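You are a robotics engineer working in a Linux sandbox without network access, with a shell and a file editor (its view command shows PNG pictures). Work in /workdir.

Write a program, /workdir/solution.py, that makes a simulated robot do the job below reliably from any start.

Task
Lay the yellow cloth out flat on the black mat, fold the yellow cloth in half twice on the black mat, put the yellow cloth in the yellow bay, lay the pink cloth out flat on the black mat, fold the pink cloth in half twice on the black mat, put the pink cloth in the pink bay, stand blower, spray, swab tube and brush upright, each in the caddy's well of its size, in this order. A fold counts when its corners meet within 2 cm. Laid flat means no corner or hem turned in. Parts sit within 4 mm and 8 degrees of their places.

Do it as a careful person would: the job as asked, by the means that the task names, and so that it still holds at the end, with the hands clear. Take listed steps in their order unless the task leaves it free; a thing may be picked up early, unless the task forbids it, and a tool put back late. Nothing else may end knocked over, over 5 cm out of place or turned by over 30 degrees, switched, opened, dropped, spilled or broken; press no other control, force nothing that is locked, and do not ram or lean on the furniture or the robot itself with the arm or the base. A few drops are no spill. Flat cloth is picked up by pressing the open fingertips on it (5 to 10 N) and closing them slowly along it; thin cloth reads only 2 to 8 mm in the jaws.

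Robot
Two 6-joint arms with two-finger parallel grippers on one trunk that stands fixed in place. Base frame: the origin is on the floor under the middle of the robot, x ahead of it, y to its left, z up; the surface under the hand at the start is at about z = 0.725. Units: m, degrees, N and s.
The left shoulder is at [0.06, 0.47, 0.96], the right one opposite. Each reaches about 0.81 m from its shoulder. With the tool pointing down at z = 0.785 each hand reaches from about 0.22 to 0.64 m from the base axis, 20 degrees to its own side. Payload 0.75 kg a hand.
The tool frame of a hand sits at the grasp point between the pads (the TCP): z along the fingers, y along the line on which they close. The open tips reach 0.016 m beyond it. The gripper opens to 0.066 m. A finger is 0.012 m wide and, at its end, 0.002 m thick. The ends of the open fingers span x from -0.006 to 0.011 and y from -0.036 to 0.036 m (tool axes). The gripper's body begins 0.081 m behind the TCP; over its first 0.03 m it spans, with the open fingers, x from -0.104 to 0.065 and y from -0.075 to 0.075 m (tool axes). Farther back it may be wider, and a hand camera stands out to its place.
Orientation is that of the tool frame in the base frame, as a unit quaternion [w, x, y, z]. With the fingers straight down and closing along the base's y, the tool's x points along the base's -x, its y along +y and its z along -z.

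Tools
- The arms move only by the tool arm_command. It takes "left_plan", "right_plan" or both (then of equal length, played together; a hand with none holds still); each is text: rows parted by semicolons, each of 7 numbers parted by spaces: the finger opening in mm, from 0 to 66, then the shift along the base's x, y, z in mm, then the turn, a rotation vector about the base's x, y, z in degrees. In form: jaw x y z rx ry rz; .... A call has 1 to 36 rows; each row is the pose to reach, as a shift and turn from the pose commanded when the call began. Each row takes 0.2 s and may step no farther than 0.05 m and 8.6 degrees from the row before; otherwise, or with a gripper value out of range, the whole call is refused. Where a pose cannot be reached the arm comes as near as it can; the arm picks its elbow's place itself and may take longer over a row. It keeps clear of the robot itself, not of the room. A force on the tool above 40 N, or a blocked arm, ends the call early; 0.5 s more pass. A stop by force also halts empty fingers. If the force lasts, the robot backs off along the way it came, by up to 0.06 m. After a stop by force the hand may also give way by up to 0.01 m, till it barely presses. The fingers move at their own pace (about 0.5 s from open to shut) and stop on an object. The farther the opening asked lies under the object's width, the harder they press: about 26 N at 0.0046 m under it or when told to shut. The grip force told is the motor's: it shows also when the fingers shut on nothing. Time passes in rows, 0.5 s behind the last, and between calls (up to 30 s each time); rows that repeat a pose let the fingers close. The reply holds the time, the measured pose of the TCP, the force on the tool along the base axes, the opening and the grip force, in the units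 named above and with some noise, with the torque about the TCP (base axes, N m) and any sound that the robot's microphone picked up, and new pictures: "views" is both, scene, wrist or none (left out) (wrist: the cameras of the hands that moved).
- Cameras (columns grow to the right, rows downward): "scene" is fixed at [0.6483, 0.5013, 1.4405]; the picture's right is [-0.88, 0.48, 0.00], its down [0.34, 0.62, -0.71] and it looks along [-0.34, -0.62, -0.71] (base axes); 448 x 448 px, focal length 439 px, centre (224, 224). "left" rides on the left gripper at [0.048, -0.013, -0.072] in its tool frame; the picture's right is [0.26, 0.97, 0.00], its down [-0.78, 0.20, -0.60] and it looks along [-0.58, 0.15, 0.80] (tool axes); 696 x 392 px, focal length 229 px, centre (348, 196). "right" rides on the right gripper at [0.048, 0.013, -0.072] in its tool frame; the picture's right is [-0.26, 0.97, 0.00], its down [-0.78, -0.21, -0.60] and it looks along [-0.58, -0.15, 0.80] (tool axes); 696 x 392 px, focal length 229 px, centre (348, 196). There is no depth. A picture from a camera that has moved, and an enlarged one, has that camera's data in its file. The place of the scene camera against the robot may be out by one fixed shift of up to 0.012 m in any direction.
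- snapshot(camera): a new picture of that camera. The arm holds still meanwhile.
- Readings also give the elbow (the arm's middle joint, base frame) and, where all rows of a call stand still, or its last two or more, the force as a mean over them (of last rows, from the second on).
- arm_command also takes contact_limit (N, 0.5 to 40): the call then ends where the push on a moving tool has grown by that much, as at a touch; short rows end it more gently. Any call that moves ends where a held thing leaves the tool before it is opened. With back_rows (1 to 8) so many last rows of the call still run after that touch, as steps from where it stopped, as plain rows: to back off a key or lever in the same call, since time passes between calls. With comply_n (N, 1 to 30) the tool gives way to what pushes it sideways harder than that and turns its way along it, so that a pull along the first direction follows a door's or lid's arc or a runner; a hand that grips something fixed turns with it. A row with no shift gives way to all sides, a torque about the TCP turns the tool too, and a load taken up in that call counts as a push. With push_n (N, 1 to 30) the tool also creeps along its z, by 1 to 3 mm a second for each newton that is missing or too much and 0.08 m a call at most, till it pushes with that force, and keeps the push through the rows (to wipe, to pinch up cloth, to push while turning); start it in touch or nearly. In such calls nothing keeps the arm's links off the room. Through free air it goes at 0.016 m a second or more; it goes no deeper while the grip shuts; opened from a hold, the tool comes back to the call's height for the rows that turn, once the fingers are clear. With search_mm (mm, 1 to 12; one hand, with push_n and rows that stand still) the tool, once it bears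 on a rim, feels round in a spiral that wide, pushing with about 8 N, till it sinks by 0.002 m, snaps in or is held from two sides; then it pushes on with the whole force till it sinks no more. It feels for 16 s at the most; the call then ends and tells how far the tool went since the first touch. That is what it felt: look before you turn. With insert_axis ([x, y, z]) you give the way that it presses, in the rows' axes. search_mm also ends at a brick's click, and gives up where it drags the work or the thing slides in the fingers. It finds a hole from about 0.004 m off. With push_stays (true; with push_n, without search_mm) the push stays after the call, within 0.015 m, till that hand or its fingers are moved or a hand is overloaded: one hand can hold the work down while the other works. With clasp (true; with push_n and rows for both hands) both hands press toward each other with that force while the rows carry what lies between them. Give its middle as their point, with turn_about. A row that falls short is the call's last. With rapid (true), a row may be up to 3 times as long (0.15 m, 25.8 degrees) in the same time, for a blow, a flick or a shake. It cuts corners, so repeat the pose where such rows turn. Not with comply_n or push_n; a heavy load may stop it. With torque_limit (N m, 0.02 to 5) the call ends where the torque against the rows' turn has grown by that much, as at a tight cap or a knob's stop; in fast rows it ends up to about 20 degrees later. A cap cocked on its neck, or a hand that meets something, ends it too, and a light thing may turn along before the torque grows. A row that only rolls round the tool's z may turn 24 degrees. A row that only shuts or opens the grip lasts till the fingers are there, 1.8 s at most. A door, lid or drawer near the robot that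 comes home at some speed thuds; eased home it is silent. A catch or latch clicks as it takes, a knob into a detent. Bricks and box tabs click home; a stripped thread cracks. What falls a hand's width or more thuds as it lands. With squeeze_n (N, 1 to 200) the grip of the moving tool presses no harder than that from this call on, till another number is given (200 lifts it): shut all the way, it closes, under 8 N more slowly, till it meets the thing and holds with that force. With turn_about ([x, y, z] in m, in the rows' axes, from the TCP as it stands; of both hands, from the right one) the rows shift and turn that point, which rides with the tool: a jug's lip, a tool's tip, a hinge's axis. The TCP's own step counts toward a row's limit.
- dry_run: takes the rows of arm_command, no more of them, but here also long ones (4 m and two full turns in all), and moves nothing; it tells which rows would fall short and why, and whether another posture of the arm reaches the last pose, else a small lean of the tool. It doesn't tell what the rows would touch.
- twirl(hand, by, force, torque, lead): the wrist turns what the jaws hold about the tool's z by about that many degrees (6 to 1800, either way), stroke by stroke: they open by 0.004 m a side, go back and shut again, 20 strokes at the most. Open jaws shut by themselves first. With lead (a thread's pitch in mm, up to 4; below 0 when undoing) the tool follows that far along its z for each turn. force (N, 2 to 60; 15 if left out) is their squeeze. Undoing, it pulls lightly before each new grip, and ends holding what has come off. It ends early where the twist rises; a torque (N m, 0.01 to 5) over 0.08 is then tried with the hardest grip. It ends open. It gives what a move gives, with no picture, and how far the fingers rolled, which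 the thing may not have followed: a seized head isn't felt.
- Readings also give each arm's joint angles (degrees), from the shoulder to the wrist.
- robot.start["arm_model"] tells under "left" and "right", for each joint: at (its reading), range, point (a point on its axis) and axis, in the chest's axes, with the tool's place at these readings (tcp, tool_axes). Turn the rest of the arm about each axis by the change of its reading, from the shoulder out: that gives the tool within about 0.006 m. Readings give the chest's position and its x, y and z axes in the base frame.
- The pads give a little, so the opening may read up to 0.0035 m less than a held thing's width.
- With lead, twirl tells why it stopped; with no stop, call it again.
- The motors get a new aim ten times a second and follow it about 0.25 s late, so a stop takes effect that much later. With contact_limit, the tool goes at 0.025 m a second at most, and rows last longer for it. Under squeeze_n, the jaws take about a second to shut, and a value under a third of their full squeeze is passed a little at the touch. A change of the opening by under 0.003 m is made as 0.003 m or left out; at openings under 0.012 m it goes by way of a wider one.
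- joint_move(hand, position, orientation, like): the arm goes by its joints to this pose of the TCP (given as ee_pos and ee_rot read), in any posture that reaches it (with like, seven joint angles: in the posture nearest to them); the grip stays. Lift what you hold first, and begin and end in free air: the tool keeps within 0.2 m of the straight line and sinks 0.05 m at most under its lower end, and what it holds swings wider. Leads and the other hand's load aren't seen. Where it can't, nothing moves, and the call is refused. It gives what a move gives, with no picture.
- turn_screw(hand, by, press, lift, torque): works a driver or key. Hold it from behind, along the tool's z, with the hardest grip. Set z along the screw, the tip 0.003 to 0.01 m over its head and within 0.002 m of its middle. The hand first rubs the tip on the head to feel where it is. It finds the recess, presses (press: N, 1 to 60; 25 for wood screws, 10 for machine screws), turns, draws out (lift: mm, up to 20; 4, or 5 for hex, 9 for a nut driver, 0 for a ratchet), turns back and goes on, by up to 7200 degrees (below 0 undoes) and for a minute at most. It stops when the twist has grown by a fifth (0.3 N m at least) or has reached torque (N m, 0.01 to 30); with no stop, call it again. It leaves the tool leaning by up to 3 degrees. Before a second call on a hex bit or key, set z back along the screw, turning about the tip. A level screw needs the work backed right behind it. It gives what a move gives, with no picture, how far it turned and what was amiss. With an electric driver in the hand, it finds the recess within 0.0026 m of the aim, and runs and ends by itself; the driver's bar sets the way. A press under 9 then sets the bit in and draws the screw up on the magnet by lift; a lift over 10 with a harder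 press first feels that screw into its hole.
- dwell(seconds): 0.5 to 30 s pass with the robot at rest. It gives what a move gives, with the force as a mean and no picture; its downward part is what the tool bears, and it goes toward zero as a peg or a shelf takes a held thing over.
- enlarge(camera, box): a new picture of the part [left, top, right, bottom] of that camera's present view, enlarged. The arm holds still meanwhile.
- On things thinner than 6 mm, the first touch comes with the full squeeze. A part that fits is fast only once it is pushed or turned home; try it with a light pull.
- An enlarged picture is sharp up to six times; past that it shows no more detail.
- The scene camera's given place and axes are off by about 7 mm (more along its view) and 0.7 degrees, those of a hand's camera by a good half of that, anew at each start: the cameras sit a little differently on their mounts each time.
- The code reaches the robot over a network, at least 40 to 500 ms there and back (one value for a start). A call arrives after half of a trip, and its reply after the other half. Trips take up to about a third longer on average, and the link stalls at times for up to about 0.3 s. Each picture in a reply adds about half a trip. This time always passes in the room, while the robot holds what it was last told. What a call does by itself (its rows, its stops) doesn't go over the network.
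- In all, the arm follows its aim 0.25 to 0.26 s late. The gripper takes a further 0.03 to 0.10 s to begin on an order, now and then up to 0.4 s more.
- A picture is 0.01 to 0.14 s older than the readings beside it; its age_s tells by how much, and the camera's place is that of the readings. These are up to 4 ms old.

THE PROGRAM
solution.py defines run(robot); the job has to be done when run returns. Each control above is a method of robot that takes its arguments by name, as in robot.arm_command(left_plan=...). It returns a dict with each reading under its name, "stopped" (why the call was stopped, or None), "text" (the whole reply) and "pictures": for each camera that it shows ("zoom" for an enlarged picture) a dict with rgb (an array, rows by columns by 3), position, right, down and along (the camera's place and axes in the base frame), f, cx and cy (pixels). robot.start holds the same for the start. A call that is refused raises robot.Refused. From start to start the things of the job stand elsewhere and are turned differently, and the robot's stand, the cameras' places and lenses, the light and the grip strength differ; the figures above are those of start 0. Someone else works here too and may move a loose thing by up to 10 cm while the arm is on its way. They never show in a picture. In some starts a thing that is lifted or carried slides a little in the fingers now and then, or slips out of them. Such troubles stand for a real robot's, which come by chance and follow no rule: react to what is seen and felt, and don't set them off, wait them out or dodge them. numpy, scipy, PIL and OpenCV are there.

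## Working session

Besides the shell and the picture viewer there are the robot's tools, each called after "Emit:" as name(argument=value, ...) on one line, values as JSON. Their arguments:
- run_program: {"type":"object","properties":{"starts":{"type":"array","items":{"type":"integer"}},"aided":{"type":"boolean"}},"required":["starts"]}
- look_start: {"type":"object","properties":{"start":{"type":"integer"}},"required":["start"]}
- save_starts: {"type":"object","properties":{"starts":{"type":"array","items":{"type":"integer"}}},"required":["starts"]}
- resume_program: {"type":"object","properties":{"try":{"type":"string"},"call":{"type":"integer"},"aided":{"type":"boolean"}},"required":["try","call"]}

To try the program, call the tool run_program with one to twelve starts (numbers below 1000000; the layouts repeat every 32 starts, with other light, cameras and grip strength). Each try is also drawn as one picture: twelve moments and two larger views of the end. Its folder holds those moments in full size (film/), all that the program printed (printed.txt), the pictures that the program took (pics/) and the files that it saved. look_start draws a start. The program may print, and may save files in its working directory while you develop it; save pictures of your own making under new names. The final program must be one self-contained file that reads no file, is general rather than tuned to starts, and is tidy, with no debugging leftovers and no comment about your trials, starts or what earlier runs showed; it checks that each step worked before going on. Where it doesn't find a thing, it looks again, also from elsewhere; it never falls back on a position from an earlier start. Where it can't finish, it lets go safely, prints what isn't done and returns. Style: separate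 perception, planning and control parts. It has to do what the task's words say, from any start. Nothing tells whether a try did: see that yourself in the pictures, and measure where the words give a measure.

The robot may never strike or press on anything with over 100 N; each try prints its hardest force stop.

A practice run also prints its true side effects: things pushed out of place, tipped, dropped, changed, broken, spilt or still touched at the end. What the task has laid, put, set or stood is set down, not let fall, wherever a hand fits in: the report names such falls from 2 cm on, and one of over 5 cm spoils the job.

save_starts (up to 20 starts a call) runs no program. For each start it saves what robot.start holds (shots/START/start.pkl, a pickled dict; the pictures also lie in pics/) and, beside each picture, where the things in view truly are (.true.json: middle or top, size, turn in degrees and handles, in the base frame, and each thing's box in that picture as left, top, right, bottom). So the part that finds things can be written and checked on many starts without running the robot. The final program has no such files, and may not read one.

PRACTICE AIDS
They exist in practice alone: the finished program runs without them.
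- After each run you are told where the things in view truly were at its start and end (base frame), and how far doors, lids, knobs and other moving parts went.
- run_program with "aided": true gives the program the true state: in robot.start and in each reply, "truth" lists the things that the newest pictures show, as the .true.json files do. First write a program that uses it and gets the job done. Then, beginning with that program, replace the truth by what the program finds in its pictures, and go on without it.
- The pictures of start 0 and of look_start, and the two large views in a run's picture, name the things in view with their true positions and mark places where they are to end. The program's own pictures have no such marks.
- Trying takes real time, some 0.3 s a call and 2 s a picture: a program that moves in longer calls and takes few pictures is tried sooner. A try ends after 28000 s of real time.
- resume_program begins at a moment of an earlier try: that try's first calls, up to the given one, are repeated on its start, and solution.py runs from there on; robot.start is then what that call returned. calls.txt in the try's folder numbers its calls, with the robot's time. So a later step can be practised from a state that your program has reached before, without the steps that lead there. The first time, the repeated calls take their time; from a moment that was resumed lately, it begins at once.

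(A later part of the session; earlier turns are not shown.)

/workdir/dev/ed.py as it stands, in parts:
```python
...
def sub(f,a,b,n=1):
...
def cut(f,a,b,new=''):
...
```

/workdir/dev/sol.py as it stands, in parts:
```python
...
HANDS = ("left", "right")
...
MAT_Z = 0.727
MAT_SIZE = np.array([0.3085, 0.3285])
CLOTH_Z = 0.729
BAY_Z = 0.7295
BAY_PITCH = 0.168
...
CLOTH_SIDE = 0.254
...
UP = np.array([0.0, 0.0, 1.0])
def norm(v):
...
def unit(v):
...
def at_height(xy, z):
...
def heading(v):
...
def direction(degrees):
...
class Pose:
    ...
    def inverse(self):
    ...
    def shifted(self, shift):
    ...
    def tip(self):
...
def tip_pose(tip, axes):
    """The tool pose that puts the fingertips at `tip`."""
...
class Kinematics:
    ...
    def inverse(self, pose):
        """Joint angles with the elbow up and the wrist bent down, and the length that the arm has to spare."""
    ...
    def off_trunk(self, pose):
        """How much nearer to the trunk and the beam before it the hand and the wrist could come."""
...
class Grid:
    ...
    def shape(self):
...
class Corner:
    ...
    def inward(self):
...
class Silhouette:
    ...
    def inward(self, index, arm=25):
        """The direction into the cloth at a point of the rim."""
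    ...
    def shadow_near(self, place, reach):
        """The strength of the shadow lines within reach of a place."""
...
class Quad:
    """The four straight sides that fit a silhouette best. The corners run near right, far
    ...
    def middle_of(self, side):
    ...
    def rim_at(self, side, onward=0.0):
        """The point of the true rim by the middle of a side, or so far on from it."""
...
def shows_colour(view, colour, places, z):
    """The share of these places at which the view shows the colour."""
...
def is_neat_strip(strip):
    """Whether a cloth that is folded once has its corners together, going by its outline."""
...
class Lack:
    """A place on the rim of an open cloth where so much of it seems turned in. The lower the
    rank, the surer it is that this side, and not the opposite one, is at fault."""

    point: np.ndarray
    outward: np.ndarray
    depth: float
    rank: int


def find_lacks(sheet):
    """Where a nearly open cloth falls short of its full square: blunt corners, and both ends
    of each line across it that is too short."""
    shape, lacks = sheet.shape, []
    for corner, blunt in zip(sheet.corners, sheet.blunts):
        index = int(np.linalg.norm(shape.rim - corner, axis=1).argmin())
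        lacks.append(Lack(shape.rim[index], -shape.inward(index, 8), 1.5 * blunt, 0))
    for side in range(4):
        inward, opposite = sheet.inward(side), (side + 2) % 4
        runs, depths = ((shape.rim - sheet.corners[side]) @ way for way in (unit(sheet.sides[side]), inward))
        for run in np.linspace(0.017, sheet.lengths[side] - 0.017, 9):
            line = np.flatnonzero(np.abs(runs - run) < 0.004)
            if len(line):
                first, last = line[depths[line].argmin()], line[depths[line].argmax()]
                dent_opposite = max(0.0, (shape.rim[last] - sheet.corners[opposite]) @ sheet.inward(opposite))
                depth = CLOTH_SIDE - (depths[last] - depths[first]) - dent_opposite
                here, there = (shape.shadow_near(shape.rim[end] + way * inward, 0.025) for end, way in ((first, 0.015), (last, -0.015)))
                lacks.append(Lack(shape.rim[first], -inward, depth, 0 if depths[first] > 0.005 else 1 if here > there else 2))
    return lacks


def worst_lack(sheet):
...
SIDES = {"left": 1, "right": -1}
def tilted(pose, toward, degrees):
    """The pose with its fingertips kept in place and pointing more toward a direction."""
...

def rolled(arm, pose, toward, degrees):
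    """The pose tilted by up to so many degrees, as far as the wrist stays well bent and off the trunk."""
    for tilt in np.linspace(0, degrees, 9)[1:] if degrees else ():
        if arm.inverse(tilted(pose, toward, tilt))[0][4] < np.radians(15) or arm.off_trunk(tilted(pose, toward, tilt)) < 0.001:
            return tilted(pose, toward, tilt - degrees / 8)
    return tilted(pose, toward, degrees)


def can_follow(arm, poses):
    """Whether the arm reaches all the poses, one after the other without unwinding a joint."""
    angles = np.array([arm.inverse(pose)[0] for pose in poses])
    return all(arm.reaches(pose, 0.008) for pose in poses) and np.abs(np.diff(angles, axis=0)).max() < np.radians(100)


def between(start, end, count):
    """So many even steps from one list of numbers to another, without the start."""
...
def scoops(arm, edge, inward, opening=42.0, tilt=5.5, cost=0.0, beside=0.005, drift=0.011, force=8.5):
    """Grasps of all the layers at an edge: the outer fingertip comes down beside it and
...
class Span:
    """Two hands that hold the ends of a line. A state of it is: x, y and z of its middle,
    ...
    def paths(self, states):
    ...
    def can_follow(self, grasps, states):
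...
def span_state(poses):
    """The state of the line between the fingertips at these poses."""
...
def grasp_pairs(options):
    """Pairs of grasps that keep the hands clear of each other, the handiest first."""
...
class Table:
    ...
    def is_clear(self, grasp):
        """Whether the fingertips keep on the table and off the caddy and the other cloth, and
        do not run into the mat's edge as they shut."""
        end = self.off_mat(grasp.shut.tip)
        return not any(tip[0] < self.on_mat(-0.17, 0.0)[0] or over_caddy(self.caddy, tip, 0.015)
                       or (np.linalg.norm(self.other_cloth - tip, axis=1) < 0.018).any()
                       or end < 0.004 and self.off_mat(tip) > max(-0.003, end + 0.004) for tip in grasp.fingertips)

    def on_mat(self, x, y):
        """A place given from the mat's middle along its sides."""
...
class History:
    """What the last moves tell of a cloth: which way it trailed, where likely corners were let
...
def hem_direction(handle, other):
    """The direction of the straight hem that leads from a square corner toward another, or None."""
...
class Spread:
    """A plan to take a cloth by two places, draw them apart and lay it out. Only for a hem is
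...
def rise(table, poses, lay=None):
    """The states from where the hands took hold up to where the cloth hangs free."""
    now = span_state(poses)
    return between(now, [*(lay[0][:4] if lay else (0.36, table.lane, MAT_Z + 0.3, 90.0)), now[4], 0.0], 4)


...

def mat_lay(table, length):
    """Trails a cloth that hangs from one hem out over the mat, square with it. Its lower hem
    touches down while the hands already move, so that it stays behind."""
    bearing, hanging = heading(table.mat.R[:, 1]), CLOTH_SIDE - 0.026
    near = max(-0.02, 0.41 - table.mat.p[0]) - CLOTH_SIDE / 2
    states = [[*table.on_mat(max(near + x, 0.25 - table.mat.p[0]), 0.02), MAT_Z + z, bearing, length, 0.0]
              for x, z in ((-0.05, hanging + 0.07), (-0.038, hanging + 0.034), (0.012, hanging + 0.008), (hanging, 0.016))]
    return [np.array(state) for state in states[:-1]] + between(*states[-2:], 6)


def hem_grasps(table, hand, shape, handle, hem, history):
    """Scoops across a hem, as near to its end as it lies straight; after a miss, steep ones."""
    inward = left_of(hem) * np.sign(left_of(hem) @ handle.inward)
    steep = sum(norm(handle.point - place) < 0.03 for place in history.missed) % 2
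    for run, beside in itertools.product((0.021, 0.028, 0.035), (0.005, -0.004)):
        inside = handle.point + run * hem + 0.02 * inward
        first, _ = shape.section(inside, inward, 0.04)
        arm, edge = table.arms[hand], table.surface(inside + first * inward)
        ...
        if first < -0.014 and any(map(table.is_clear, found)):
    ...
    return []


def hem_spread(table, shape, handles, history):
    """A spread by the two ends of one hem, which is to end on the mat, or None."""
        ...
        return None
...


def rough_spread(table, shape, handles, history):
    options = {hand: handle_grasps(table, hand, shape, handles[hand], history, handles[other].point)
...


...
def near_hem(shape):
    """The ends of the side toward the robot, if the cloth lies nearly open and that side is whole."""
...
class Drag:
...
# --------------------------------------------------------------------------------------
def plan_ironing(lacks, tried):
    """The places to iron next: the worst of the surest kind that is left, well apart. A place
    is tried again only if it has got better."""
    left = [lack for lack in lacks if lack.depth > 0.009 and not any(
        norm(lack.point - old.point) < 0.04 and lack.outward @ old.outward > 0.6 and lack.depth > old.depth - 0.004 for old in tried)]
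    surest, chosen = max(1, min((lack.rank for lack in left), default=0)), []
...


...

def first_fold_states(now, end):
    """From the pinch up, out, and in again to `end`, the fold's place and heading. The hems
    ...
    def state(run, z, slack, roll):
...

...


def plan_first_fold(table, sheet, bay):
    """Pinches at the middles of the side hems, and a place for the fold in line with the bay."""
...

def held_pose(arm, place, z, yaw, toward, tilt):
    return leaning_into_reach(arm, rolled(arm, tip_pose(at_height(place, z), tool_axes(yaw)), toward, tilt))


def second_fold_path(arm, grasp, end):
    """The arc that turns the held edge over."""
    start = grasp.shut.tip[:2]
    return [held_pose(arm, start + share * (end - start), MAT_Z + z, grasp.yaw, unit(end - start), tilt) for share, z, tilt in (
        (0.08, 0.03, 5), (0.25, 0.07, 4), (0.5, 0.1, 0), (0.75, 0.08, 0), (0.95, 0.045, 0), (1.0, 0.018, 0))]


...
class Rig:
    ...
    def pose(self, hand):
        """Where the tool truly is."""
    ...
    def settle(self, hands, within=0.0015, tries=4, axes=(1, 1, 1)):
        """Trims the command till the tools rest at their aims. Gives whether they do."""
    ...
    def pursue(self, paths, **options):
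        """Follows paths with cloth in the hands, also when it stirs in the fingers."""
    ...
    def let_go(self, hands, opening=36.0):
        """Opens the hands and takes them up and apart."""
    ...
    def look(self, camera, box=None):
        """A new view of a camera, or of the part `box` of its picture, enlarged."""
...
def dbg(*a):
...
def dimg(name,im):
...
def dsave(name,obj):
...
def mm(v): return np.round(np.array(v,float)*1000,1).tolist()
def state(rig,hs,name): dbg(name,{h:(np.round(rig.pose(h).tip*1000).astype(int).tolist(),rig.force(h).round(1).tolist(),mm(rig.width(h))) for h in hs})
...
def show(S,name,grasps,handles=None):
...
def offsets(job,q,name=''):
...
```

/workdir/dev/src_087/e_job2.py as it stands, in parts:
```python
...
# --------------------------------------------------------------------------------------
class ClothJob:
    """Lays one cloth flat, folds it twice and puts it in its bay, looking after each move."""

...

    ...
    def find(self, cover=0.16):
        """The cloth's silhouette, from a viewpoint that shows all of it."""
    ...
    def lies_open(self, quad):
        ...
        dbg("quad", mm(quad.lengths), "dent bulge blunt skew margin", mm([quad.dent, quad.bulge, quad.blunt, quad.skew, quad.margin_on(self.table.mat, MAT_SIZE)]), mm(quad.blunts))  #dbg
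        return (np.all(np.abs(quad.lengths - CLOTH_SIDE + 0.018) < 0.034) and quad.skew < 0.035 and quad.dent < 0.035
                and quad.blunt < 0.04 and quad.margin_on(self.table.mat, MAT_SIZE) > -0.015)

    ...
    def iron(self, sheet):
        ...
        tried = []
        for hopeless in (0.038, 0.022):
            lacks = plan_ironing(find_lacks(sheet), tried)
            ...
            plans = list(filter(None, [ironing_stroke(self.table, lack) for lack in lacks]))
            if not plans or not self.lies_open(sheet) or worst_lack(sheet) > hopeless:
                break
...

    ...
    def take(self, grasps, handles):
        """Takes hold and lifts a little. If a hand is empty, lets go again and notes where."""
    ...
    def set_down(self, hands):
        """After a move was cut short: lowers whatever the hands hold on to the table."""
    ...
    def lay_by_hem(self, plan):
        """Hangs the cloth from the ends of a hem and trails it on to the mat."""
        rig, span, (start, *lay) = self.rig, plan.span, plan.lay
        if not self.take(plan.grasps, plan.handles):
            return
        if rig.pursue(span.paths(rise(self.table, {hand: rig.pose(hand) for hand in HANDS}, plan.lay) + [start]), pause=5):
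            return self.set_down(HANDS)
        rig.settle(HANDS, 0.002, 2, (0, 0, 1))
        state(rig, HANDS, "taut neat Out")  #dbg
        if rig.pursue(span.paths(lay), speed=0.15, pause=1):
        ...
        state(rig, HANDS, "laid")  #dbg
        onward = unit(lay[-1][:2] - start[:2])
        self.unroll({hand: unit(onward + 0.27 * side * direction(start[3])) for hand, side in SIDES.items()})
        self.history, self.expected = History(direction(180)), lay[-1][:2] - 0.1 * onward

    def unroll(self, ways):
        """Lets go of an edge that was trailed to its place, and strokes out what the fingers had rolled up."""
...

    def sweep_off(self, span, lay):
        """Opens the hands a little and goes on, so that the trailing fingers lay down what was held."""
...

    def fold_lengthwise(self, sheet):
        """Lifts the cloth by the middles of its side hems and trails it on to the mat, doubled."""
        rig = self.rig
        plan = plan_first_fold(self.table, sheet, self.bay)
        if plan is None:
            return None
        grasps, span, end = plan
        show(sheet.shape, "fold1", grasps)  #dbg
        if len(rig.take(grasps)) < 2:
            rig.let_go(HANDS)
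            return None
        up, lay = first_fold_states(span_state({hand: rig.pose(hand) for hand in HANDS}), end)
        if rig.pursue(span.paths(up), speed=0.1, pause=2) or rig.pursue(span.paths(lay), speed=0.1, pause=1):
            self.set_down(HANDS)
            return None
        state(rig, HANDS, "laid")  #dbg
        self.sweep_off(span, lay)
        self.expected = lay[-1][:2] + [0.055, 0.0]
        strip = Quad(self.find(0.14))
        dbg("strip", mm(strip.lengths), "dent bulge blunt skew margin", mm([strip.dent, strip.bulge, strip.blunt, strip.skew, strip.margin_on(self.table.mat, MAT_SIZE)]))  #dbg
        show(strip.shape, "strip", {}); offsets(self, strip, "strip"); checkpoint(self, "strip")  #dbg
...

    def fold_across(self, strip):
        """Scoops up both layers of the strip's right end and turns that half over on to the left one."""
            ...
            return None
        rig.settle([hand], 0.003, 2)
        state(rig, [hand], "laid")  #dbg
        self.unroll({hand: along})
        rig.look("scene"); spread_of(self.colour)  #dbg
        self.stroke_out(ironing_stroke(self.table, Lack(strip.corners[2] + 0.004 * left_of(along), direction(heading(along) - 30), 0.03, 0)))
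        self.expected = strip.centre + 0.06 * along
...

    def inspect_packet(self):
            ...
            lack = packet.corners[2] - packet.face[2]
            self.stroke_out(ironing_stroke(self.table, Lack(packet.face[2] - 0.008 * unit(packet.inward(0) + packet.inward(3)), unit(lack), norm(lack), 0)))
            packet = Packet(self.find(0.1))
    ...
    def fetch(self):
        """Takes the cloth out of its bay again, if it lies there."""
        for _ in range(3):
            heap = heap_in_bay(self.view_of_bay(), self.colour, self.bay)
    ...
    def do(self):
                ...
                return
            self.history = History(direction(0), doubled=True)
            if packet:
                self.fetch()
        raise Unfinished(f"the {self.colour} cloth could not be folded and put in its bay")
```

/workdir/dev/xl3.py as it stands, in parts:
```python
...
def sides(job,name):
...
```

```bash
cd /workdir; cat > /tmp/e1.py <<'EOF'
exec(open('/workdir/dev/ed.py').read())
sub(A,'CLOTH_Z = 0.729\n','TABLE_EDGE = -0.18\nCLOTH_Z = 0.729\n')
cut(P,'def rolled(','def can_follow(','''def rolled(arm, pose, toward, degrees):
    """The pose tilted by up to so many degrees, as far as the wrist stays well bent and off the trunk."""
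    poses = (tilted(pose, toward, tilt) for tilt in (np.linspace(degrees, 0, 8, endpoint=False) if degrees else ()))
    return next((each for each in poses if arm.inverse(each)[0][4] > np.radians(15) and arm.off_trunk(each) > 0.001), pose)


''')
sub(P,'self.on_mat(-0.17, 0.0)[0]','self.on_mat(TABLE_EDGE + 0.01, 0.0)[0]')
sub(P,'''    return between(now, [*(lay[0][:4] if lay else (0.36, table.lane, MAT_Z + 0.3, 90.0)), now[4], 0.0], 4)
''','''    if lay is None:
        return between(now, [0.36, table.lane, MAT_Z + 0.3, 90.0, now[4], 0.0], 4)
    top = np.array([max(0.28, (now[0] + lay[0][0]) / 2), *lay[0][1:4], now[4], 0.0])
    return between(now, top, 3) + between(top, lay[0], 3)
''')
cut(P,'def mat_lay(','def hem_grasps(','''def mat_lay(table, length):
    """Trails a cloth that hangs from one hem out over the mat, square with it. It is first let
    down in front of the table, whose edge combs out the lower hem."""
    front, end = max(TABLE_EDGE - 0.04, 0.185 - table.mat.p[0]), np.interp(table.mat.p[0], (0.4, 0.45), (0.1, 0.09))
    ways = [(front, 0.29), (front, 0.175), (TABLE_EDGE + 0.06, 0.14), (TABLE_EDGE + 0.18, 0.07), (end, 0.016)]
    ways = ways[:1] + [way for start, stop in zip(ways, ways[1:]) for way in between(start, stop, 2)]
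    return [np.array([*table.on_mat(x, 0.02), MAT_Z + z, heading(table.mat.R[:, 1]), length, np.interp(table.mat.p[0] + x, (0.19, 0.28), (-25, 0))])
            for x, z in ways]


''')
cut(P,'def hem_spread(','def rough_spread(','''def hem_holds(table, shape, handles, history):
    """The handiest ways to hold a hem by its two ends: the grasps, and the span between them."""
    hems = {hand: hem_direction(handles[hand], handles[other]) for hand, other in zip(HANDS, HANDS[::-1])}
    if history.doubled or any(hem is None for hem in hems.values()):
        return
    options = {hand: hem_grasps(table, hand, shape, handles[hand], hem, history) for hand, hem in hems.items()}
    for grasps in itertools.islice(grasp_pairs(options), 4):
        yield grasps, Span(table.arms, {hand: grasps[hand].yaw - heading(-side * hems[hand]) for hand, side in SIDES.items()})


def hem_spread(table, shape, handles, history):
    """A spread by the two ends of one hem, which is to end on the mat, or None."""
    for grasps, span in hem_holds(table, shape, handles, history):
        shut = {hand: grasp.shut for hand, grasp in grasps.items()}
        slack = CLOTH_SIDE - norm(handles["left"].point - handles["right"].point)
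        lay = mat_lay(table, span_state(shut)[4] + slack - 0.007)
        if span.can_follow(grasps, rise(table, shut, lay) + lay):
            return Spread(handles, grasps, span, lay)
    return None


''')
cut(P,'def first_fold_states(','def held_pose(','''def plan_first_fold(table, sheet, history):
    """A hold of the near hem's ends, and the arc that turns it over on to the far hem, or None."""
    for handles in near_hem(sheet.shape):
        for grasps, span in hem_holds(table, sheet.shape, handles, history):
            shut, ends = {hand: grasp.shut for hand, grasp in grasps.items()}, {}
            for hand, (near, far) in (("left", (3, 2)), ("right", (0, 1))):
                run = (shut[hand].tip[:2] - sheet.corners[near]) @ unit(sheet.sides[3])
                ends[hand] = tip_pose(at_height(sheet.corners[far] - run * unit(sheet.sides[1]) + HELD_HEM * sheet.inward(1), MAT_Z), shut[hand].R)
            start, end = span_state(shut), span_state(ends)
            arc = [start + share * (end - start) + [0, 0, z, 0, 0, 0] for share, z in FOLD_ARC]
            if span.can_follow(grasps, arc):
                return Spread(handles, grasps, span, arc)
    return None


''')
sub(P,'''    return [held_pose(arm, start + share * (end - start), MAT_Z + z, grasp.yaw, unit(end - start), tilt) for share, z, tilt in (
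        (0.08, 0.03, 5), (0.25, 0.07, 4), (0.5, 0.1, 0), (0.75, 0.08, 0), (0.95, 0.045, 0), (1.0, 0.018, 0))]
''','''    return [held_pose(arm, start + share * (end - start), MAT_Z + z, grasp.yaw, unit(end - start), 5 * (share < 0.5)) for share, z in FOLD_ARC]
''')
sub(P,'''def plan_ironing(lacks, tried):
    """The places to iron next: the worst of the surest kind that is left, well apart. A place
    is tried again only if it has got better."""
    left = [lack for lack in lacks if lack.depth > 0.009 and not any(
''','''# An edge that is turned over passes so high at these shares of its way, and a hem reaches so
# far beyond the fingertips that hold it.
FOLD_ARC = ((0.08, 0.03), (0.25, 0.07), (0.5, 0.1), (0.75, 0.08), (0.95, 0.045), (1.0, 0.018))
HELD_HEM = 0.025


def plan_ironing(lacks, tried):
    """The places to iron next: the worst of the surest kind that is left, well apart. A place
    is tried again only if it has got better."""
    left = [lack for lack in lacks if lack.is_curable and not any(
''')
sub(B,'''    depth: float
    rank: int
''','''    depth: float
    rank: int = 0
    shadow: float = 0.0

    @property
    def is_curable(self):
        """Whether a stroke may turn it out: it shows on top, or is too small to be a tuck underneath."""
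        return self.depth > 0.009 and (self.shadow > 0.05 or self.depth < (0.02 if self.rank else 0.036))
''')
sub(B,'''        lacks.append(Lack(shape.rim[index], -shape.inward(index, 8), 1.5 * blunt, 0))''','''        outward = -shape.inward(index, 8)
        lacks.append(Lack(shape.rim[index], outward, 1.5 * blunt, 0, shape.shadow_near(shape.rim[index] - 0.015 * outward, 0.025)))''')
sub(B,'1 if here > there else 2))','1 if here > there else 2, here))')
sub(J,'np.all(np.abs(quad.lengths - CLOTH_SIDE + 0.018) < 0.034)','np.all(np.abs(quad.lengths - CLOTH_SIDE + 0.026) < 0.043)')
sub(J,'for hopeless in (0.038, 0.022):','for _ in range(3):')
sub(J,' or worst_lack(sheet) > hopeless:',':')
sub(J,'''        if rig.pursue(span.paths(rise(self.table, {hand: rig.pose(hand) for hand in HANDS}, plan.lay) + [start]), pause=5):
            return self.set_down(HANDS)
        rig.settle(HANDS, 0.002, 2, (0, 0, 1))
''','''        if rig.pursue(span.paths(rise(self.table, {hand: rig.pose(hand) for hand in HANDS}, plan.lay)), pause=3):
            return self.set_down(HANDS)
''')
sub(J,'''        onward = unit(lay[-1][:2] - start[:2])
        self.unroll({hand: unit(onward + 0.27 * side * direction(start[3])) for hand, side in SIDES.items()})
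        self.history, self.expected = History(direction(180)), lay[-1][:2] - 0.1 * onward
''','''        self.unroll_hem(lay[-1][3])
        self.history, self.expected = History(direction(180)), lay[-1][:2] - [0.1, 0.0]

    def unroll_hem(self, bearing):
        self.unroll({hand: direction(bearing - 90 + 15 * side) for hand, side in SIDES.items()})
''')
sub(J,'rig, span, (start, *lay) = self.rig, plan.span, plan.lay','rig, span, lay = self.rig, plan.span, plan.lay[1:]')
cut(J,'    def sweep_off(','        dbg("strip"','''    def fold_lengthwise(self, sheet):
        """Takes the near hem by its ends and turns that half over on to the far one."""
        rig = self.rig
        plan = plan_first_fold(self.table, sheet, self.history)
        if plan is None:
            return None
        show(sheet.shape, "fold1", plan.grasps); dsave("sheet", sheet.corners)  #dbg
        if not self.take(plan.grasps, plan.handles):
            return None
        if rig.pursue(plan.span.paths(plan.lay), speed=0.1, pause=1):
            self.set_down(HANDS)
            return None
        rig.settle(HANDS, 0.003, 2)
        state(rig, HANDS, "laid")  #dbg
        self.history = History(direction(0), doubled=True)
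        self.unroll_hem(plan.lay[-1][3])
        self.expected = sheet.centre + [CLOTH_SIDE / 4, 0.0]
        strip = Quad(self.find(0.14))
        dbg("moved", mm(strip.corners[1:3] - sheet.corners[1:3]))  #dbg
''')
cut(J,'    def fold_across(','        rig.settle([hand], 0.003, 2)\n        state(rig, [hand], "laid")  #dbg\n        self.unroll(','''    def raise_end(self, strip):
        """Scoops up the strip's right end and lifts it over the middle. Gives the rest of its way,
        or None after laying it back, unless both layers have come along."""
        rig, hand = self.rig, "right"
        arm, along = rig.kinematics[hand], strip.inward(0)
        grasp = next(iter(scoops(arm, at_height(strip.rim_at(0), MAT_Z), along, 33.0, SCOOP2, drift=0.014)), None)
        if grasp is None or not rig.take({hand: grasp}):
            rig.let_go([hand])
            return None
        arc = second_fold_path(arm, grasp, strip.middle_of(2) - 0.022 * along)
        if rig.pursue({hand: arc[:3]}, speed=0.1, pause=1):
            self.set_down([hand])
            return None
        view = rig.look(hand)
        left_behind = shows_colour(view, self.colour, np.linspace(*strip.corners[:2], 20)[1:-1] + 0.025 * along, MAT_Z)
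        dbg("lift2", "left behind", "%.2f" % left_behind, "%.2f" % left_behind); dimg("lift2", view.rgb)  #dbg
        if left_behind < 0.15:
            return arc[3:]
        rig.pursue({hand: [arc[1], arc[0], grasp.shut.shifted(0.016 * UP)]}, speed=0.1, pause=1)
        self.unroll({hand: -along})
        return None

    def fold_across(self, strip):
        """Turns the strip's right half over on to the left one."""
        rig, hand = self.rig, "right"
        for tries_left in (2, 1, 0):
            arc = self.raise_end(strip)
            if arc:
                break
            strip = Quad(self.find(0.14))
            show(strip.shape, "strip", {}); offsets(self, strip, "strip")  #dbg
            if not (tries_left and is_neat_strip(strip)):
                return None
        along = unit(strip.middle_of(2) - strip.middle_of(0))
        if rig.pursue({hand: arc}, speed=0.1, pause=1):
            self.set_down([hand])
            return None
''')
sub(J,'''            self.history = History(direction(0), doubled=True)
            if packet:
                self.fetch()''','''            if packet:
                self.fetch()''')
sub(J,'direction(heading(along) - 30), 0.03, 0)','direction(heading(along) - 30), 0.03)')
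sub(J,'unit(lack), norm(lack), 0)','unit(lack), norm(lack))')
EOF
python3 /tmp/e1.py; sed -i 's/^class ClothJob:/SCOOP2 = 11.0\nclass ClothJob:/' src/e_job2.py; python3 dev/build.py lib; cat dev/t51.py; grep -l "bay face None" runs/087*/dbg.txt; ls runs/087*/d/*_bay.pkl
```

```text
import sys,glob; sys.path.insert(0,'/workdir/dev')
from sol import *
for f in sorted(glob.glob('/workdir/runs/08*/d/*_bay.pkl')):
    v,g,T=dload(f); C=v.calibration.place('caddy'); c=(g.low+g.high)/2
    axes=C.R[:2,:2].T
    square = np.array([(x, y) for x, y in itertools.product(np.linspace(-1, 1, 21), repeat=2) if max(abs(x), abs(y)) == 1]) @ axes
    F=stowed_face(v,'yellow',c,C)
    print(f[14:],shows_colour(v,'yellow',c+0.035*square,BAY_Z),shows_colour(v,'yellow',c+0.09*square,CADDY_TOP),None if F is None else mm(side_lengths(F)),heap_in_bay(v,'yellow',c)-c, heap_in_bay(v,'pink',c+[0.168,0]))
for f in sorted(glob.glob('/workdir/runs/08[14]*/ck/*bay.pkl'))[::2]:
    job,n,T=dload(f)
    for col in BAY_CENTRES:
        bay=job.table.caddy.apply(at_height(BAY_CENTRES[col],0.0))[:2]
        print(f[14:],col,bay,[plan_fetch(job.table,bay+o) is not None for o in ([0,0],[0.04,-0.04],[-0.04,0.04])],len(evening_nudges(job.table.arms['right'],[.125,.112,.125,.112],bay,job.table.caddy)))
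runs/087_start1207/dbg.txt
runs/087_start1215/dbg.txt
runs/087_start1207/d/262_bay.pkl
runs/087_start1207/d/423_bay.pkl
runs/087_start1208/d/286_bay.pkl
runs/087_start1208/d/296_bay.pkl
runs/087_start1208/d/307_bay.pkl
runs/087_start1208/d/564_bay.pkl
runs/087_start1208/d/575_bay.pkl
runs/087_start1215/d/629_bay.pkl
```

```bash
cd /workdir; for s in 1209 1212; do echo == $s; sed -n '/UNFINISHED time/,$p' runs/087_start$s/dbg.txt | cut -c1-220 | head -60; done; cat src/e_job3.py
```

```text
== 1209
[654 1313s] UNFINISHED time
[660 1325s] survey 3 {'blower': (0.96, [-1, 2]), 'spray': (0.85, [-2, 2]), 'swab tube': (0.89, [-1, 1]), 'brush': (0.74, [0, 2])} [(0.46, [0.0, 0.0]), (0.75, [0.0, 0.0]), (0.83, [0.0, 0.0])]
[660 1325s] holds blower [(-39, 0, 62), (-7, 0, 48)]
[662 1328s] hover 0.99 [0.0, 0.1, 0.0] {'spray': (0.0, [-2, 1]), 'swab tube': (0.92, [3, 0]), 'brush': (0.0, None)}
[668 1336s] round 0.97 [0.4, -0.2, 0.5] [-1, 2]
[671 1342s] shut {'right': ([386, -613, 751], [-1.7, 0.6, 0.9], 31.1)}
[673 1346s] carried None at 0.773 {'right': ([514, -530, 806], [-1.8, 0.2, -0.6], 31.1)}
[674 1346s] over match 0.93 clear 0.42 slid [0.7, -0.6, -3.9] tilt [ 2.3 -0.1] well [0.4, -0.4] off [1.0, -1.2, 23.6] ('true', [2.0, -2.0], 'foot', 780.0, 'tilt', 1)
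[675 1350s] home [1.2, -1.9, 3.9] [ 0.1 -0.9 -0.4]
[676 1353s] home [0.5, -0.8, -0.2] [ 0.2 -1.2 -0.5]
[677 1356s] home [-0.9, -0.4, 0.7] [ 0.2 -1.2 -0.6]
[678 1359s] home [0.6, 0.1, -0.1] [ 0.3 -1.2 -0.8]
[678 1359s] homed ('true', [1.0, -1.0], 'foot', 761.0, 'tilt', 2)
[679 1361s] lower 13.1 miss [-0.9, 0.6, -0.5] [ 0.4 -0.1  0.4] 31.1
[680 1363s] lower 16.0 miss [-0.5, 0.5, -0.8] [ 0.5 -0.2  0.6] 31.1
[684 1368s] seated 0.96 0.33 [-1.4, 0.4] ('true', [0.0, -1.0], 'foot', 729.0, 'tilt', 0)
[690 1378s] survey 3 {'spray': (0.83, [-2, 1]), 'swab tube': (0.89, [-1, 0]), 'brush': (0.71, [0, 1])} [(0.87, [-1.0, 1.0]), (0.85, [-1.0, 0.0]), (0.64, [-2.0, 0.0])]
[690 1378s] holds spray [(-30, 0, 56), (-8, 0, 42)]
[692 1382s] hover 0.96 [0.8, -0.0, 0.0] {'swab tube': (0.87, [5, 0]), 'brush': (0.0, None)}
[699 1391s] round 0.8 [0.6, -0.1, -0.0] [-1, 1]
[702 1396s] shut {'right': ([287, -600, 760], [0.3, 0.0, 0.2], 30.7)}
[704 1401s] carried None at 0.773 {'right': ([456, -532, 816], [-1.4, 0.1, -1.0], 30.7)}
[705 1401s] over match 0.99 clear 0.44 slid [0.7, 0.6, 1.5] tilt [ 0.8 -0.2] well [0.0, -1.2] off [0.6, -1.4, 28.1] ('true', [1.0, -2.0], 'foot', 780.0, 'tilt', 0)
[706 1404s] home [1.7, 0.5, 4.6] [ 0.1 -0.7 -0.4]
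[707 1407s] home [1.7, 1.5, 0.9] [ 0.3 -0.9 -0.2]
[708 1410s] home [-0.7, -0.3, -0.6] [ 0.3 -0.5 -0.4]
[709 1413s] home [-0.4, -0.0, -0.3] [ 0.4 -0.6 -0.2]
[709 1413s] homed ('true', [2.0, -1.0], 'foot', 757.0, 'tilt', 1)
[710 1415s] lower 13.3 miss [-0.4, -0.3, -0.6] [0.7 0.2 0.4] 30.7
[711 1417s] lower 16.0 miss [-0.3, -0.3, -1.2] [-0.   0.6  4.2] 30.7
[715 1423s] seated 0.78 0.36 [-0.1, -0.5] ('true', [-1.0, -2.0], 'foot', 729.0, 'tilt', 0)
[721 1433s] survey 3 {'swab tube': (0.89, [-1, 0]), 'brush': (0.77, [0, 1])} [(0.89, [-1.0, 1.0]), (0.87, [-2.0, 0.0])]
[721 1433s] holds swab tube [(-37, 5, 50), (5, 5, 36)]
[723 1437s] hover 1.0 [-0.0, 0.3, 0.0] {'brush': (0.0, None)}
[729 1445s] round 0.79 [1.4, -0.9, 0.3] [-1, 0]
[732 1450s] shut {'right': ([549, -667, 755], [-0.9, 0.8, 1.3], 24.9)}
[734 1456s] carried None at 0.773 {'right': ([407, -533, 822], [2.6, -0.3, -1.2], 24.9)}
[735 1456s] over match 0.47 clear 0.12 slid [-13.4, 3.2, -13.1] tilt [15.6  1.1] well [11.6, 11.6] off [-19.2, -12.4, 23.5] ('true', [7.0, -3.0], 'foot', 792.0, 'tilt', 1)
[738 1459s] over match 0.00 clear 0.49 slid [1.8, 0.7, 3.0] tilt [-0.6  0.1] well [0.0, 0.0] off [-4.3, 8.0, 37.9] ('true', [-5.0, 8.0], 'foot', 790.0, 'tilt', 0)
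[741 1463s] over match 0.64 clear 0.57 slid [2.9, 0.3, 0.8] tilt [-0.6  0.6] well [0.4, -0.8] off [-4.3, -9.5, 34.4] ('true', [-5.0, -10.0], 'foot', 789.0, 'tilt', 1)
[744 1467s] over match 0.00 clear 0.73 slid [2.7, 0.4, 1.2] tilt [-0.5  0.3] well [0.4, -0.8] off [13.0, -1.2, 34.0] ('true', [13.0, -2.0], 'foot', 788.0, 'tilt', 0)
[744 1467s] PUT BACK
[770 1513s] survey 9 {'brush': (0.78, [-1, 1])} [(0.86, [-2.0, 1.0]), (0.84, [-2.0, 0.0]), (0.47, [-1.0, 0.0]), (0.46, [0.0, -1.0]), (0.51, [0.0, -2.0])]
[770 1513s] NOT TAKEN
[793 1551s] survey 9 {'brush': (0.78, [-1, 1])} [(0.85, [-1.0, 0.0]), (0.85, [-2.0, 0.0]), (0.48, [-1.0, 0.0]), (0.47, [0.0, 0.0]), (0.5, [-50.0, -5.0])]
[793 1551s] NOT TAKEN
[816 1590s] survey 9 {'brush': (0.8, [-1, 1])} [(0.89, [-1.0, 1.0]), (0.85, [-1.0, 0.0]), (0.49, [-1.0, 0.0]), (0.43, [0.0, 0.0]), (0.53, [1.0, -2.0])]
[816 1590s] NOT TAKEN
[839 1628s] survey 9 {'brush': (0.79, [-1, 1])} [(0.88, [-1.0, 1.0]), (0.86, [-1.0, 0.0]), (0.48, [-1.0, 0.0]), (0.47, [0.0, 0.0]), (0.49, [1.0, -2.0])]
[839 1628s] NOT TAKEN
[862 1666s] survey 9 {'brush': (0.78, [-1, 1])} [(0.89, [-1.0, 1.0]), (0.86, [-2.0, 0.0]), (0.49, [-1.0, 0.0]), (0.46, [0.0, 0.0]), (0.5, [0.0, -2.0])]
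[862 1666s] NOT TAKEN
[865 1672s] UNFINISHED the swab tube could not be stood in its well
[867 1676s] real time 3632 cpu 64
== 1212
[698 1319s] UNFINISHED time
[704 1329s] survey 3 {'blower': (0.9, [-1, 2]), 'spray': (0.79, [-1, 1]), 'swab tube': (0.84, [0, 0]), 'brush': (0.79, [-2, 1])} [(0.7, [-1.0, 0.0]), (0.73, [0.0, -1.0])]
[704 1329s] holds blower [(-18, 0, 62), (-1, 0, 48)]
[706 1333s] hover 0.99 [-0.0, 0.9, 0.0] {'spray': (0.9, [-1, 2]), 'swab tube': (0.94, [-1, 3]), 'brush': (0.0, None)}
[712 1340s] round 0.77 [0.8, 1.1, -0.0] [-1, 3]
[715 1344s] shut {'right': ([354, -565, 751], [0.1, -0.2, 1.8], 30.7)}
[717 1349s] carried None at 0.773 {'right': ([556, -486, 805], [-2.8, -0.2, -0.2], 30.5)}
[718 1349s] over match 0.67 clear 0.42 slid [6.3, 1.9, -18.8] tilt [-5.9  0.8] well [0.0, 1.2] off [6.6, -2.9, 6.9] ('true', [1.0, -4.0], 'foot', 779.0, 'tilt', 1)
[721 1353s] over match 0.69 clear 0.22 slid [3.7, 2.1, -9.6] tilt [-3.8  1.3] well [-1.2, 3.2] off [-2.0, 8.0, 8.6] ('true', [-5.0, 9.0], 'foot', 771.0, 'tilt', 1)
[724 1356s] over match 0.69 clear 0.26 slid [3.4, 1.3, -9.1] tilt [-3.5  1.5] well [-0.8, 0.8] off [-3.9, -8.0, 9.0] ('true', [-6.0, -9.0], 'foot', 771.0, 'tilt', 1)
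[727 1360s] over match 0.64 clear 0.44 slid [4.1, 2.0, -10.3] tilt [-5.7  1.5] well [0.0, 1.6] off [12.8, -2.7, 8.7] ('true', [10.0, -3.0], 'foot', 772.0, 'tilt', 1)
[727 1360s] PUT BACK
[730 1368s] STOP stopped in row 6 (right hand): the force on the tool changed by as much as was asked; the commanded pose now lies on the row's line, as far along as the tool got time: 1368.0
left_ee_pos: [0.3816, 0.4955, 1.0483]
left_ee_rot: [0.014, 0.029, 0.998, 0.051]
left_ft_force: [-0.1, 0.4, 0.5]
left_ft_torque: [0.0, 0.03, -0.02]
left_width: 0.0364
left_grip_force: 0.1

[739 1381s] survey 3 {'blower': (0.91, [-1, 2]), 'spray': (0.79, [-1, 1]), 'swab tube': (0.88, [0, 0]), 'brush': (0.8, [-1, 1])} [(0.71, [-1.0, 0.0]), (0.72, [0.0, -1.0])]
[739 1381s] holds blower [(-17, 0, 62), (-1, 0, 48)]
[741 1384s] hover 0.99 [-0.3, 0.9, 0.0] {'spray': (0.93, [-1, 2]), 'swab tube': (0.85, [0, 3]), 'brush': (0.0, None)}
[747 1392s] round 0.74 [1.0, 1.1, 1.0] [-1, 3]
[750 1396s] shut {'right': ([358, -561, 750], [-0.8, 0.5, 0.2], 30.5)}
[752 1402s] carried None at 0.773 {'right': ([558, -487, 808], [-3.2, -0.1, 0.3], 30.5)}
[753 1402s] over match 0.64 clear 0.43 slid [3.0, 2.0, -10.3] tilt [-4.6  0.9] well [0.0, 1.2] off [5.4, -3.1, 20.2] ('true', [3.0, -5.0], 'foot', 783.0, 'tilt', 0)
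[756 1405s] over match 0.68 clear 0.18 slid [3.1, 2.1, -10.4] tilt [-3.8  0.7] well [-2.0, 3.2] off [-2.5, 4.2, 10.0] ('true', [-6.0, 5.0], 'foot', 773.0, 'tilt', 1)
[759 1408s] over match 0.69 clear 0.26 slid [3.2, 1.7, -10.0] tilt [-3.6  1. ] well [-0.4, 0.8] off [-5.5, -10.8, 11.1] ('true', [-7.0, -13.0], 'foot', 774.0, 'tilt', 1)
[762 1412s] over match 0.64 clear 0.44 slid [2.9, 1.8, -9.9] tilt [-3.4  1. ] well [0.0, 1.2] off [13.8, -2.5, 10.9] ('true', [13.0, -4.0], 'foot', 774.0, 'tilt', 1)
[762 1412s] PUT BACK
[774 1432s] survey 3 {'blower': (0.9, [-1, 2]), 'spray': (0.8, [-1, 2]), 'swab tube': (0.86, [0, 0]), 'brush': (0.8, [-1, 0])} [(0.72, [-1.0, 0.0]), (0.75, [0.0, -1.0])]
[774 1432s] holds blower [(-17, 0, 62), (-1, 0, 48)]
[776 1434s] hover 0.97 [0.4, 0.3, 0.0] {'spray': (0.9, [-1, 2]), 'swab tube': (0.84, [1, 2]), 'brush': (0.0, None)}
[784 1444s] round 0.75 [0.9, 1.4, 0.8] [-1, 3]
[787 1449s] shut {'right': ([364, -561, 751], [-0.0, -0.2, -0.1], 30.7)}
[789 1455s] carried None at 0.773 {'right': ([557, -482, 809], [-2.7, 0.1, -0.3], 30.7)}
[790 1455s] over match 0.69 clear 0.40 slid [2.6, 1.9, -10.4] tilt [-3.3  1.2] well [0.4, 1.2] off [4.1, 0.9, 20.0] ('true', [2.0, 0.0], 'foot', 783.0, 'tilt', 1)
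[793 1458s] over match 0.67 clear 0.23 slid [2.1, 2.7, -10.3] tilt [-2.   0.7] well [-1.2, 3.6] off [-2.4, 7.2, 11.4] ('true', [-5.0, 8.0], 'foot', 774.0, 'tilt', 1)
[796 1461s] over match 0.64 clear 0.33 slid [2.5, 1.6, -10.9] tilt [-3.4  1.4] well [-0.4, 0.4] off [-2.0, -9.6, 10.8] ('true', [-4.0, -11.0], 'foot', 774.0, 'tilt', 1)
[799 1465s] over match 0.69 clear 0.45 slid [2.1, 2.1, -10.3] tilt [-1.7  1. ] well [0.0, 1.6] off [13.2, -2.8, 10.4] ('true', [12.0, -4.0], 'foot', 773.0, 'tilt', 1)
[799 1465s] PUT BACK
[811 1486s] survey 3 {'blower': (0.9, [-1, 2]), 'spray': (0.79, [-1, 2]), 'swab tube': (0.88, [0, 0]), 'brush': (0.8, [-1, 0])} [(0.71, [-1.0, 0.0]), (0.73, [0.0, -1.0])]
[811 1486s] holds blower [(-16, 0, 62), (-1, 0, 48)]
[813 1489s] hover 0.99 [-0.2, 0.7, 0.0] {'spray': (0.84, [-1, 2]), 'swab tube': (0.88, [1, 2]), 'brush': (0.0, None)}
[817 1494s] round 0.76 [-0.7, 0.9, -0.8] [-1, 4]
[820 1499s] shut {'right': ([366, -559, 750], [0.1, -0.4, 1.6], 30.5)}
[822 1505s] STOP stopped in row 13 (right hand): the held thing left the tool; the commanded pose is now the measured one time: 1504.9
left_ee_pos: [0.3813, 0.4958, 1.0483]
left_ee_rot: [0.015, 0.03, 0.998, 0.051]
left_ft_force: [-0.9, 0.2, -0.3]
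left_ft_torque: [0.0, 0.04, -0.01]
left_width: 0.0364
left_grip_force: 0.0

[822 1505s] carried stopped in row 13 (right hand): the held thing left the tool; the commanded pose is now the measured one at 0.773 {'right': ([517, -470, 794], [-0.3, 0.6, 1.0], 4.8)}
[822 1505s] PUT BACK
[831 1517s] survey 3 {'spray': (0.81, [-1, 2]), 'swab tube': (0.88, [0, 0]), 'brush': (0.79, [-1, 1]), 'blower': (0.64, [0, -34])} [(0.71, [-1.0, 0.0]), (0.71, [0.0, -1.0])]
[831 1517s] holds blower [(7, 0, 62), (-1, 0, 48)]
[833 1520s] hover 0.46 [-0.1, 3.5, 0.0] {'spray': (0.97, [-1, 1]), 'swab tube': (0.0, None), 'brush': (0.0, None)}


# --------------------------------------------------------------------------------------
# The job: the cleaning tools
# --------------------------------------------------------------------------------------
class ItemJob:
    """Stands the tools in their wells with the right hand, going by that hand's camera."""

    HAND = "right"
    SPOTS = [(-0.13, -0.17), (0.03, -0.17), (0.19, -0.14)]
    FARTHER_SPOTS = [(-0.05, -0.26), (0.12, -0.26), (0.2, 0.02), (0.08, 0.03), (-0.1, 0.03), (-0.1, 0.22), (0.1, 0.22)]

    def __init__(self, rig):
        self.rig, self.arm = rig, rig.kinematics[self.HAND]
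        self.standing, self.seated, self.well = {}, [], None

    @property
    def loose(self):
        return [item for item in ITEMS if item not in self.seated]

    def others(self, item):
        return {other: pose for other, pose in self.standing.items() if other is not item}

    def survey(self, wanted):
        """Looks for all the items that are not yet in their wells. Gives whether the wanted one
        and its well were found."""
        rig, caddy = self.rig, self.rig.calibration.place("caddy")
        items, wells = {}, []
        for count, spot in enumerate(self.SPOTS + self.FARTHER_SPOTS):
            if count >= len(self.SPOTS) and len(items) == len(self.loose) and wells:
                break
            rig.face(self.HAND, caddy.apply([*spot, 0.0])[:2], 0.1, (0.3, 0.34))
            view = rig.look(self.HAND)
            dsave("items", (view, dict(_ST["truth"])))  #dbg
            for item in self.loose:
                pose, match = ItemFinder(view, item).standing()
                merit = match - norm(pose.p[:2] - view.pose.p[:2]) if match > 0.6 else -1.0
                if merit > items.get(item, (-1.0,))[0]:
                    items[item] = (merit, pose)
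            well, clearness = find_well(view, wanted, caddy.apply([wanted.well_x, WELL_ROW, 0.0]), 0.12)
            wells += [(clearness, well)] * (clearness > 0.42)
        self.standing.update({item: pose for item, (_, pose) in items.items()})
        self.well = max(wells, key=lambda entry: entry[0])[1] if wells else None
        dbg("survey", count, {i.name: (round(m, 2), item_error(rig, i, p)) for i, (m, p) in items.items()}, [(round(c, 2), mm(w - caddy.apply([wanted.well_x, WELL_ROW, 0.0])[:2])) for c, w in wells])  #dbg
        return wanted in items and bool(wells)

    def close_view(self, item, *poses):
        """An enlarged view that shows the item at these poses."""
        points = np.concatenate([pose.apply(item.circles(8)).reshape(-1, 3) for pose in poses])
        return self.rig.look_at(self.HAND, np.concatenate([points + shift for shift in 0.008 * np.concatenate([np.eye(3), -np.eye(3)])]))

    def reach_for(self, item):
        """Brings the open fingers round the item, looking on the way whether all still stands
        where it stood. Gives the holds for taking it up and setting it down, or None."""
        rig, hand = self.rig, self.HAND
        holds = plan_holds(self.arm, item, self.standing[item].p, self.well, self.others(item))
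        if holds is None:
            raise Unfinished(f"the {item.name} is out of reach")
        dbg("holds", item.name, [(round(h.yaw), h.lean, round(h.opening)) for h in holds])  #dbg
        hover = holds[0].at(self.standing[item].p).shifted(0.075 * UP)
        if rig.travel({hand: hover}, over=ITEM_TOP + 0.025, jaws={hand: holds[0].opening}, pause=2):
            return None
        view = rig.look(hand)
        pose, match = ItemFinder(view, item).standing_near(self.standing[item].p, 0.012)
        seen = {other: ItemFinder(view, other).standing() for other in self.loose if other is not item}
        dimg("hover", outlined(view, item, pose)); dsave("hover", (view, self.standing[item], dict(_ST["truth"])))  #dbg
        dbg("hover", round(match, 2), mm(pose.p - self.standing[item].p), {i.name: (round(f, 2), p and item_error(rig, i, p)) for i, (p, f) in seen.items()})  #dbg
        if match < 0.6 or any(sure > 0.75 and (other not in self.standing or norm(place.p - self.standing[other].p) > 0.015)
                               for other, (place, sure) in seen.items()):
            return None
        self.standing[item] = pose
        rig.follow({hand: holds[0].at(pose.p).shifted(0.075 * UP)}, pause=1)
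        rig.settle([hand], 0.002, 2)
        if rig.follow({hand: holds[0].at(pose.p)}, speed=0.08, pause=1):
            return None
        rig.settle([hand], 0.0015, 3)
        return holds

    def take(self, item, hold):
        """Shuts the fingers on the item. Gives its pose in the tool's frame, or None."""
        rig, hand = self.rig, self.HAND
        for _ in range(2):
            view = self.close_view(item, self.standing[item])
            pose, match = ItemFinder(view, item).standing_near(self.standing[item].p, 0.006)
            off = hold.at(pose.p).p - rig.pose(hand).p
            dimg("round", outlined(view, item, pose)); dsave("round", (view, self.standing[item], dict(_ST["truth"])))  #dbg
            dbg("round", round(match, 2), mm(off), item_error(rig, item, pose))  #dbg
            if match < 0.5 or norm(off) > 0.012:
                return None
            self.standing[item] = pose
            if norm(off[:2]) < 0.0025:
                break
            rig.follow({hand: hold.at(pose.p)}, pause=1)
            rig.settle([hand], 0.0015, 2)
        in_tool = rig.pose(hand).inverse() @ pose
        rig.grip({hand: 2000 * item.radii.max() + 4}, rows=2)
        rig.grip({hand: 0.0}, squeeze_n=item.squeeze)
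        rig.grip({hand: 0.0}, rows=2)
        state(rig, [hand], "shut")  #dbg
        in_tool.p[1] -= in_tool.apply(item.grip_height * UP)[1]
        return in_tool if self.holds(item) else None

    def holds(self, item):
        return abs(self.rig.width(self.HAND) - 2 * item.radii.max() + 0.002) < 0.007

    def sight(self, item, in_tool):
        """Looks past the held item at its well. Gives the item's pose in the tool's frame, or None."""
        tool = self.rig.pose(self.HAND)
        view = self.close_view(item, tool @ in_tool, upright(self.well, CADDY_TOP - 0.01))
        pose, match = ItemFinder(view, item).held_near(tool @ in_tool, tool)
        well, clearness = find_well(view, item, self.well, 0.012, view.free(2) & ~Figure(view, item, pose).mask(view.rgb.shape, margin=2))
        dimg("over", outlined(view, item, pose, well)); dsave("over", (view, tool @ in_tool, self.well, dict(_ST["truth"])))  #dbg
        dbg("over", "match %.2f clear %.2f" % (match, clearness), "slid", mm(pose.p - (tool @ in_tool).p), "tilt", np.round(57.3 * pose.R[:2, 2], 1), "well", mm(well - self.well), "off", mm(pose.p - at_height(well, CADDY_TOP)), item_truth(item))  #dbg
        if match < 0.72:
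            return None
        self.well = well if clearness > 0.13 else self.well
        return tool.inverse() @ pose

    def pose_for(self, in_tool, foot):
        """The tool's pose that has the held item stand at a place, set upright if it leans much."""
        held = self.rig.pose(self.HAND) @ in_tool
        lean = np.cross(held.R[:, 2], UP)
        return Pose(foot, turn(lean * (norm(lean) > np.radians(4))) @ held.R) @ in_tool.inverse()

    def home_in(self, in_tool):
        """Brings the item's foot just over the well's rim. Each try comes the same way, so that
        the joints' friction holds the hand back alike and can be trimmed away."""
        rig, hand = self.rig, self.HAND
        goal = self.pose_for(in_tool, at_height(self.well, CADDY_TOP + 0.005))
        for _ in range(5):
            rig.follow({hand: [run_up(self.arm, goal), goal]}, speed=0.04, pause=2)
            miss = (goal @ in_tool).p - (rig.pose(hand) @ in_tool).p
            dbg("home", mm(miss), np.round(57.3 * rig.miss(hand)[3:], 1))  #dbg
            if norm(miss[:2]) < 0.0008 and abs(miss[2]) < 0.003:
                break
            rig.trim[hand][:3] += 0.85 * miss

    def lower(self, in_tool):
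        """Lowers the aligned item into its well. Gives whether it went in."""
        rig, hand = self.rig, self.HAND
        foot = (rig.pose(hand) @ in_tool).p[2]
        depth = min(foot - WELL_FLOOR, rig.pose(hand).tip[2] - CADDY_TOP - 0.003)
        entry = foot - CADDY_TOP + 0.008
        for step, slack in ((entry, 0.004), (depth - entry, 0.008)):
            stop = rig.shift({hand: -step * UP}, speed=0.03, pause=2)
            dbg("lower", mm(step), "miss", mm(rig.miss(hand)[:3]), rig.force(hand).round(1), mm(rig.width(hand)))  #dbg
            if stop or rig.miss(hand)[2] < -slack:
                return False
        return True

    def insert(self, item, in_tool):
        """Sights, aligns and lowers the item, which hangs over its well. Gives whether it went in."""
        rig, hand = self.rig, self.HAND
        for attempt in range(4):
            if attempt:
                aside = at_height(0.012 * direction(120 * attempt), 0.0)
                rig.shift({hand: (SIGHTING_HEIGHT - (rig.aim[hand] @ in_tool).p[2]) * UP}, speed=0.05)
                rig.shift({hand: at_height(self.well - (rig.aim[hand] @ in_tool).p[:2], 0.0) + aside}, speed=0.05, pause=2)
            if not self.holds(item):
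                return False
            seen = self.sight(item, in_tool)
            if seen:
                in_tool = seen
                self.home_in(in_tool)
                dbg("homed", item_truth(item))  #dbg
                if self.lower(in_tool) and self.holds(item):
                    return True
        return False

    def release(self, opening):
        rig, hand = self.rig, self.HAND
        rig.grip({hand: min(1000 * rig.width(hand), FULL_OPEN)})
        rig.grip({hand: max(opening, rig.jaw[hand])}, rows=3)
        rig.follow({hand: within_reach(self.arm, rig.aim[hand].shifted(0.075 * UP))}, speed=0.08, pause=1)

    def put_back(self, item, hold, path):
        """Takes the item back the way it came and sets it down where it stood."""
        rig, hand = self.rig, self.HAND
        dbg("PUT BACK")  #dbg
        if self.holds(item):
            rig.shift({hand: max(0.0, path[-1].p[2] - rig.aim[hand].p[2]) * UP}, speed=0.05)
            rig.follow({hand: path[::-1]}, speed=0.12)
            rig.follow({hand: hold.at(self.standing[item].p)}, speed=0.05, pause=1, contact_limit=12)
        self.release(hold.opening)

    def is_seated(self, item):
        """Whether the item stands on the floor of its well."""
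        top = item.above(CADDY_TOP - WELL_FLOOR)
        for attempt in range(2):
            if attempt:
                self.rig.face(self.HAND, self.well, 0.05, (0.24, 0.28))
            view = self.close_view(item, upright(self.well, WELL_FLOOR))
            (pose, match), (_, on_rim) = (ItemFinder(view, top).standing_near(self.well, 0.004, z) for z in (WELL_FLOOR, CADDY_TOP))
            dimg("seated", outlined(view, top, pose)); dsave("seated", (view, self.well, dict(_ST["truth"])))  #dbg
            dbg("seated", round(match, 2), round(on_rim, 2), mm(pose.p[:2] - self.well), item_truth(item))  #dbg
            if match > max(0.55, on_rim):
                return True
        return False

    def stand(self, item):
        rig, hand = self.rig, self.HAND
        for _ in range(6):
            holds = self.survey(item) and self.reach_for(item)
            in_tool = holds and self.take(item, holds[0])
            path = in_tool and carrying_path(self.arm, *holds, self.standing[item].p, at_height(self.well, 0.0), self.others(item))
            if not path:
                dbg("NOT TAKEN")  #dbg
                self.release(holds[0].opening if holds else 0.0)
                continue
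            rig.follow({hand: path[:1]}, speed=0.08)
            stop = rig.follow({hand: path[1:]}, speed=0.12, pause=2)
            state(rig, [hand], "carried %s at %.3f" % (stop, path[0].p[2] - item.grip_height))  #dbg
            if stop or not self.insert(item, in_tool):
                self.put_back(item, holds[0], path)
                continue
            self.release(holds[1].opening)
            if self.is_seated(item):
                self.seated.append(item)
                self.standing[item] = upright(self.well, WELL_FLOOR)
                return
        raise Unfinished(f"the {item.name} could not be stood in its well")
```

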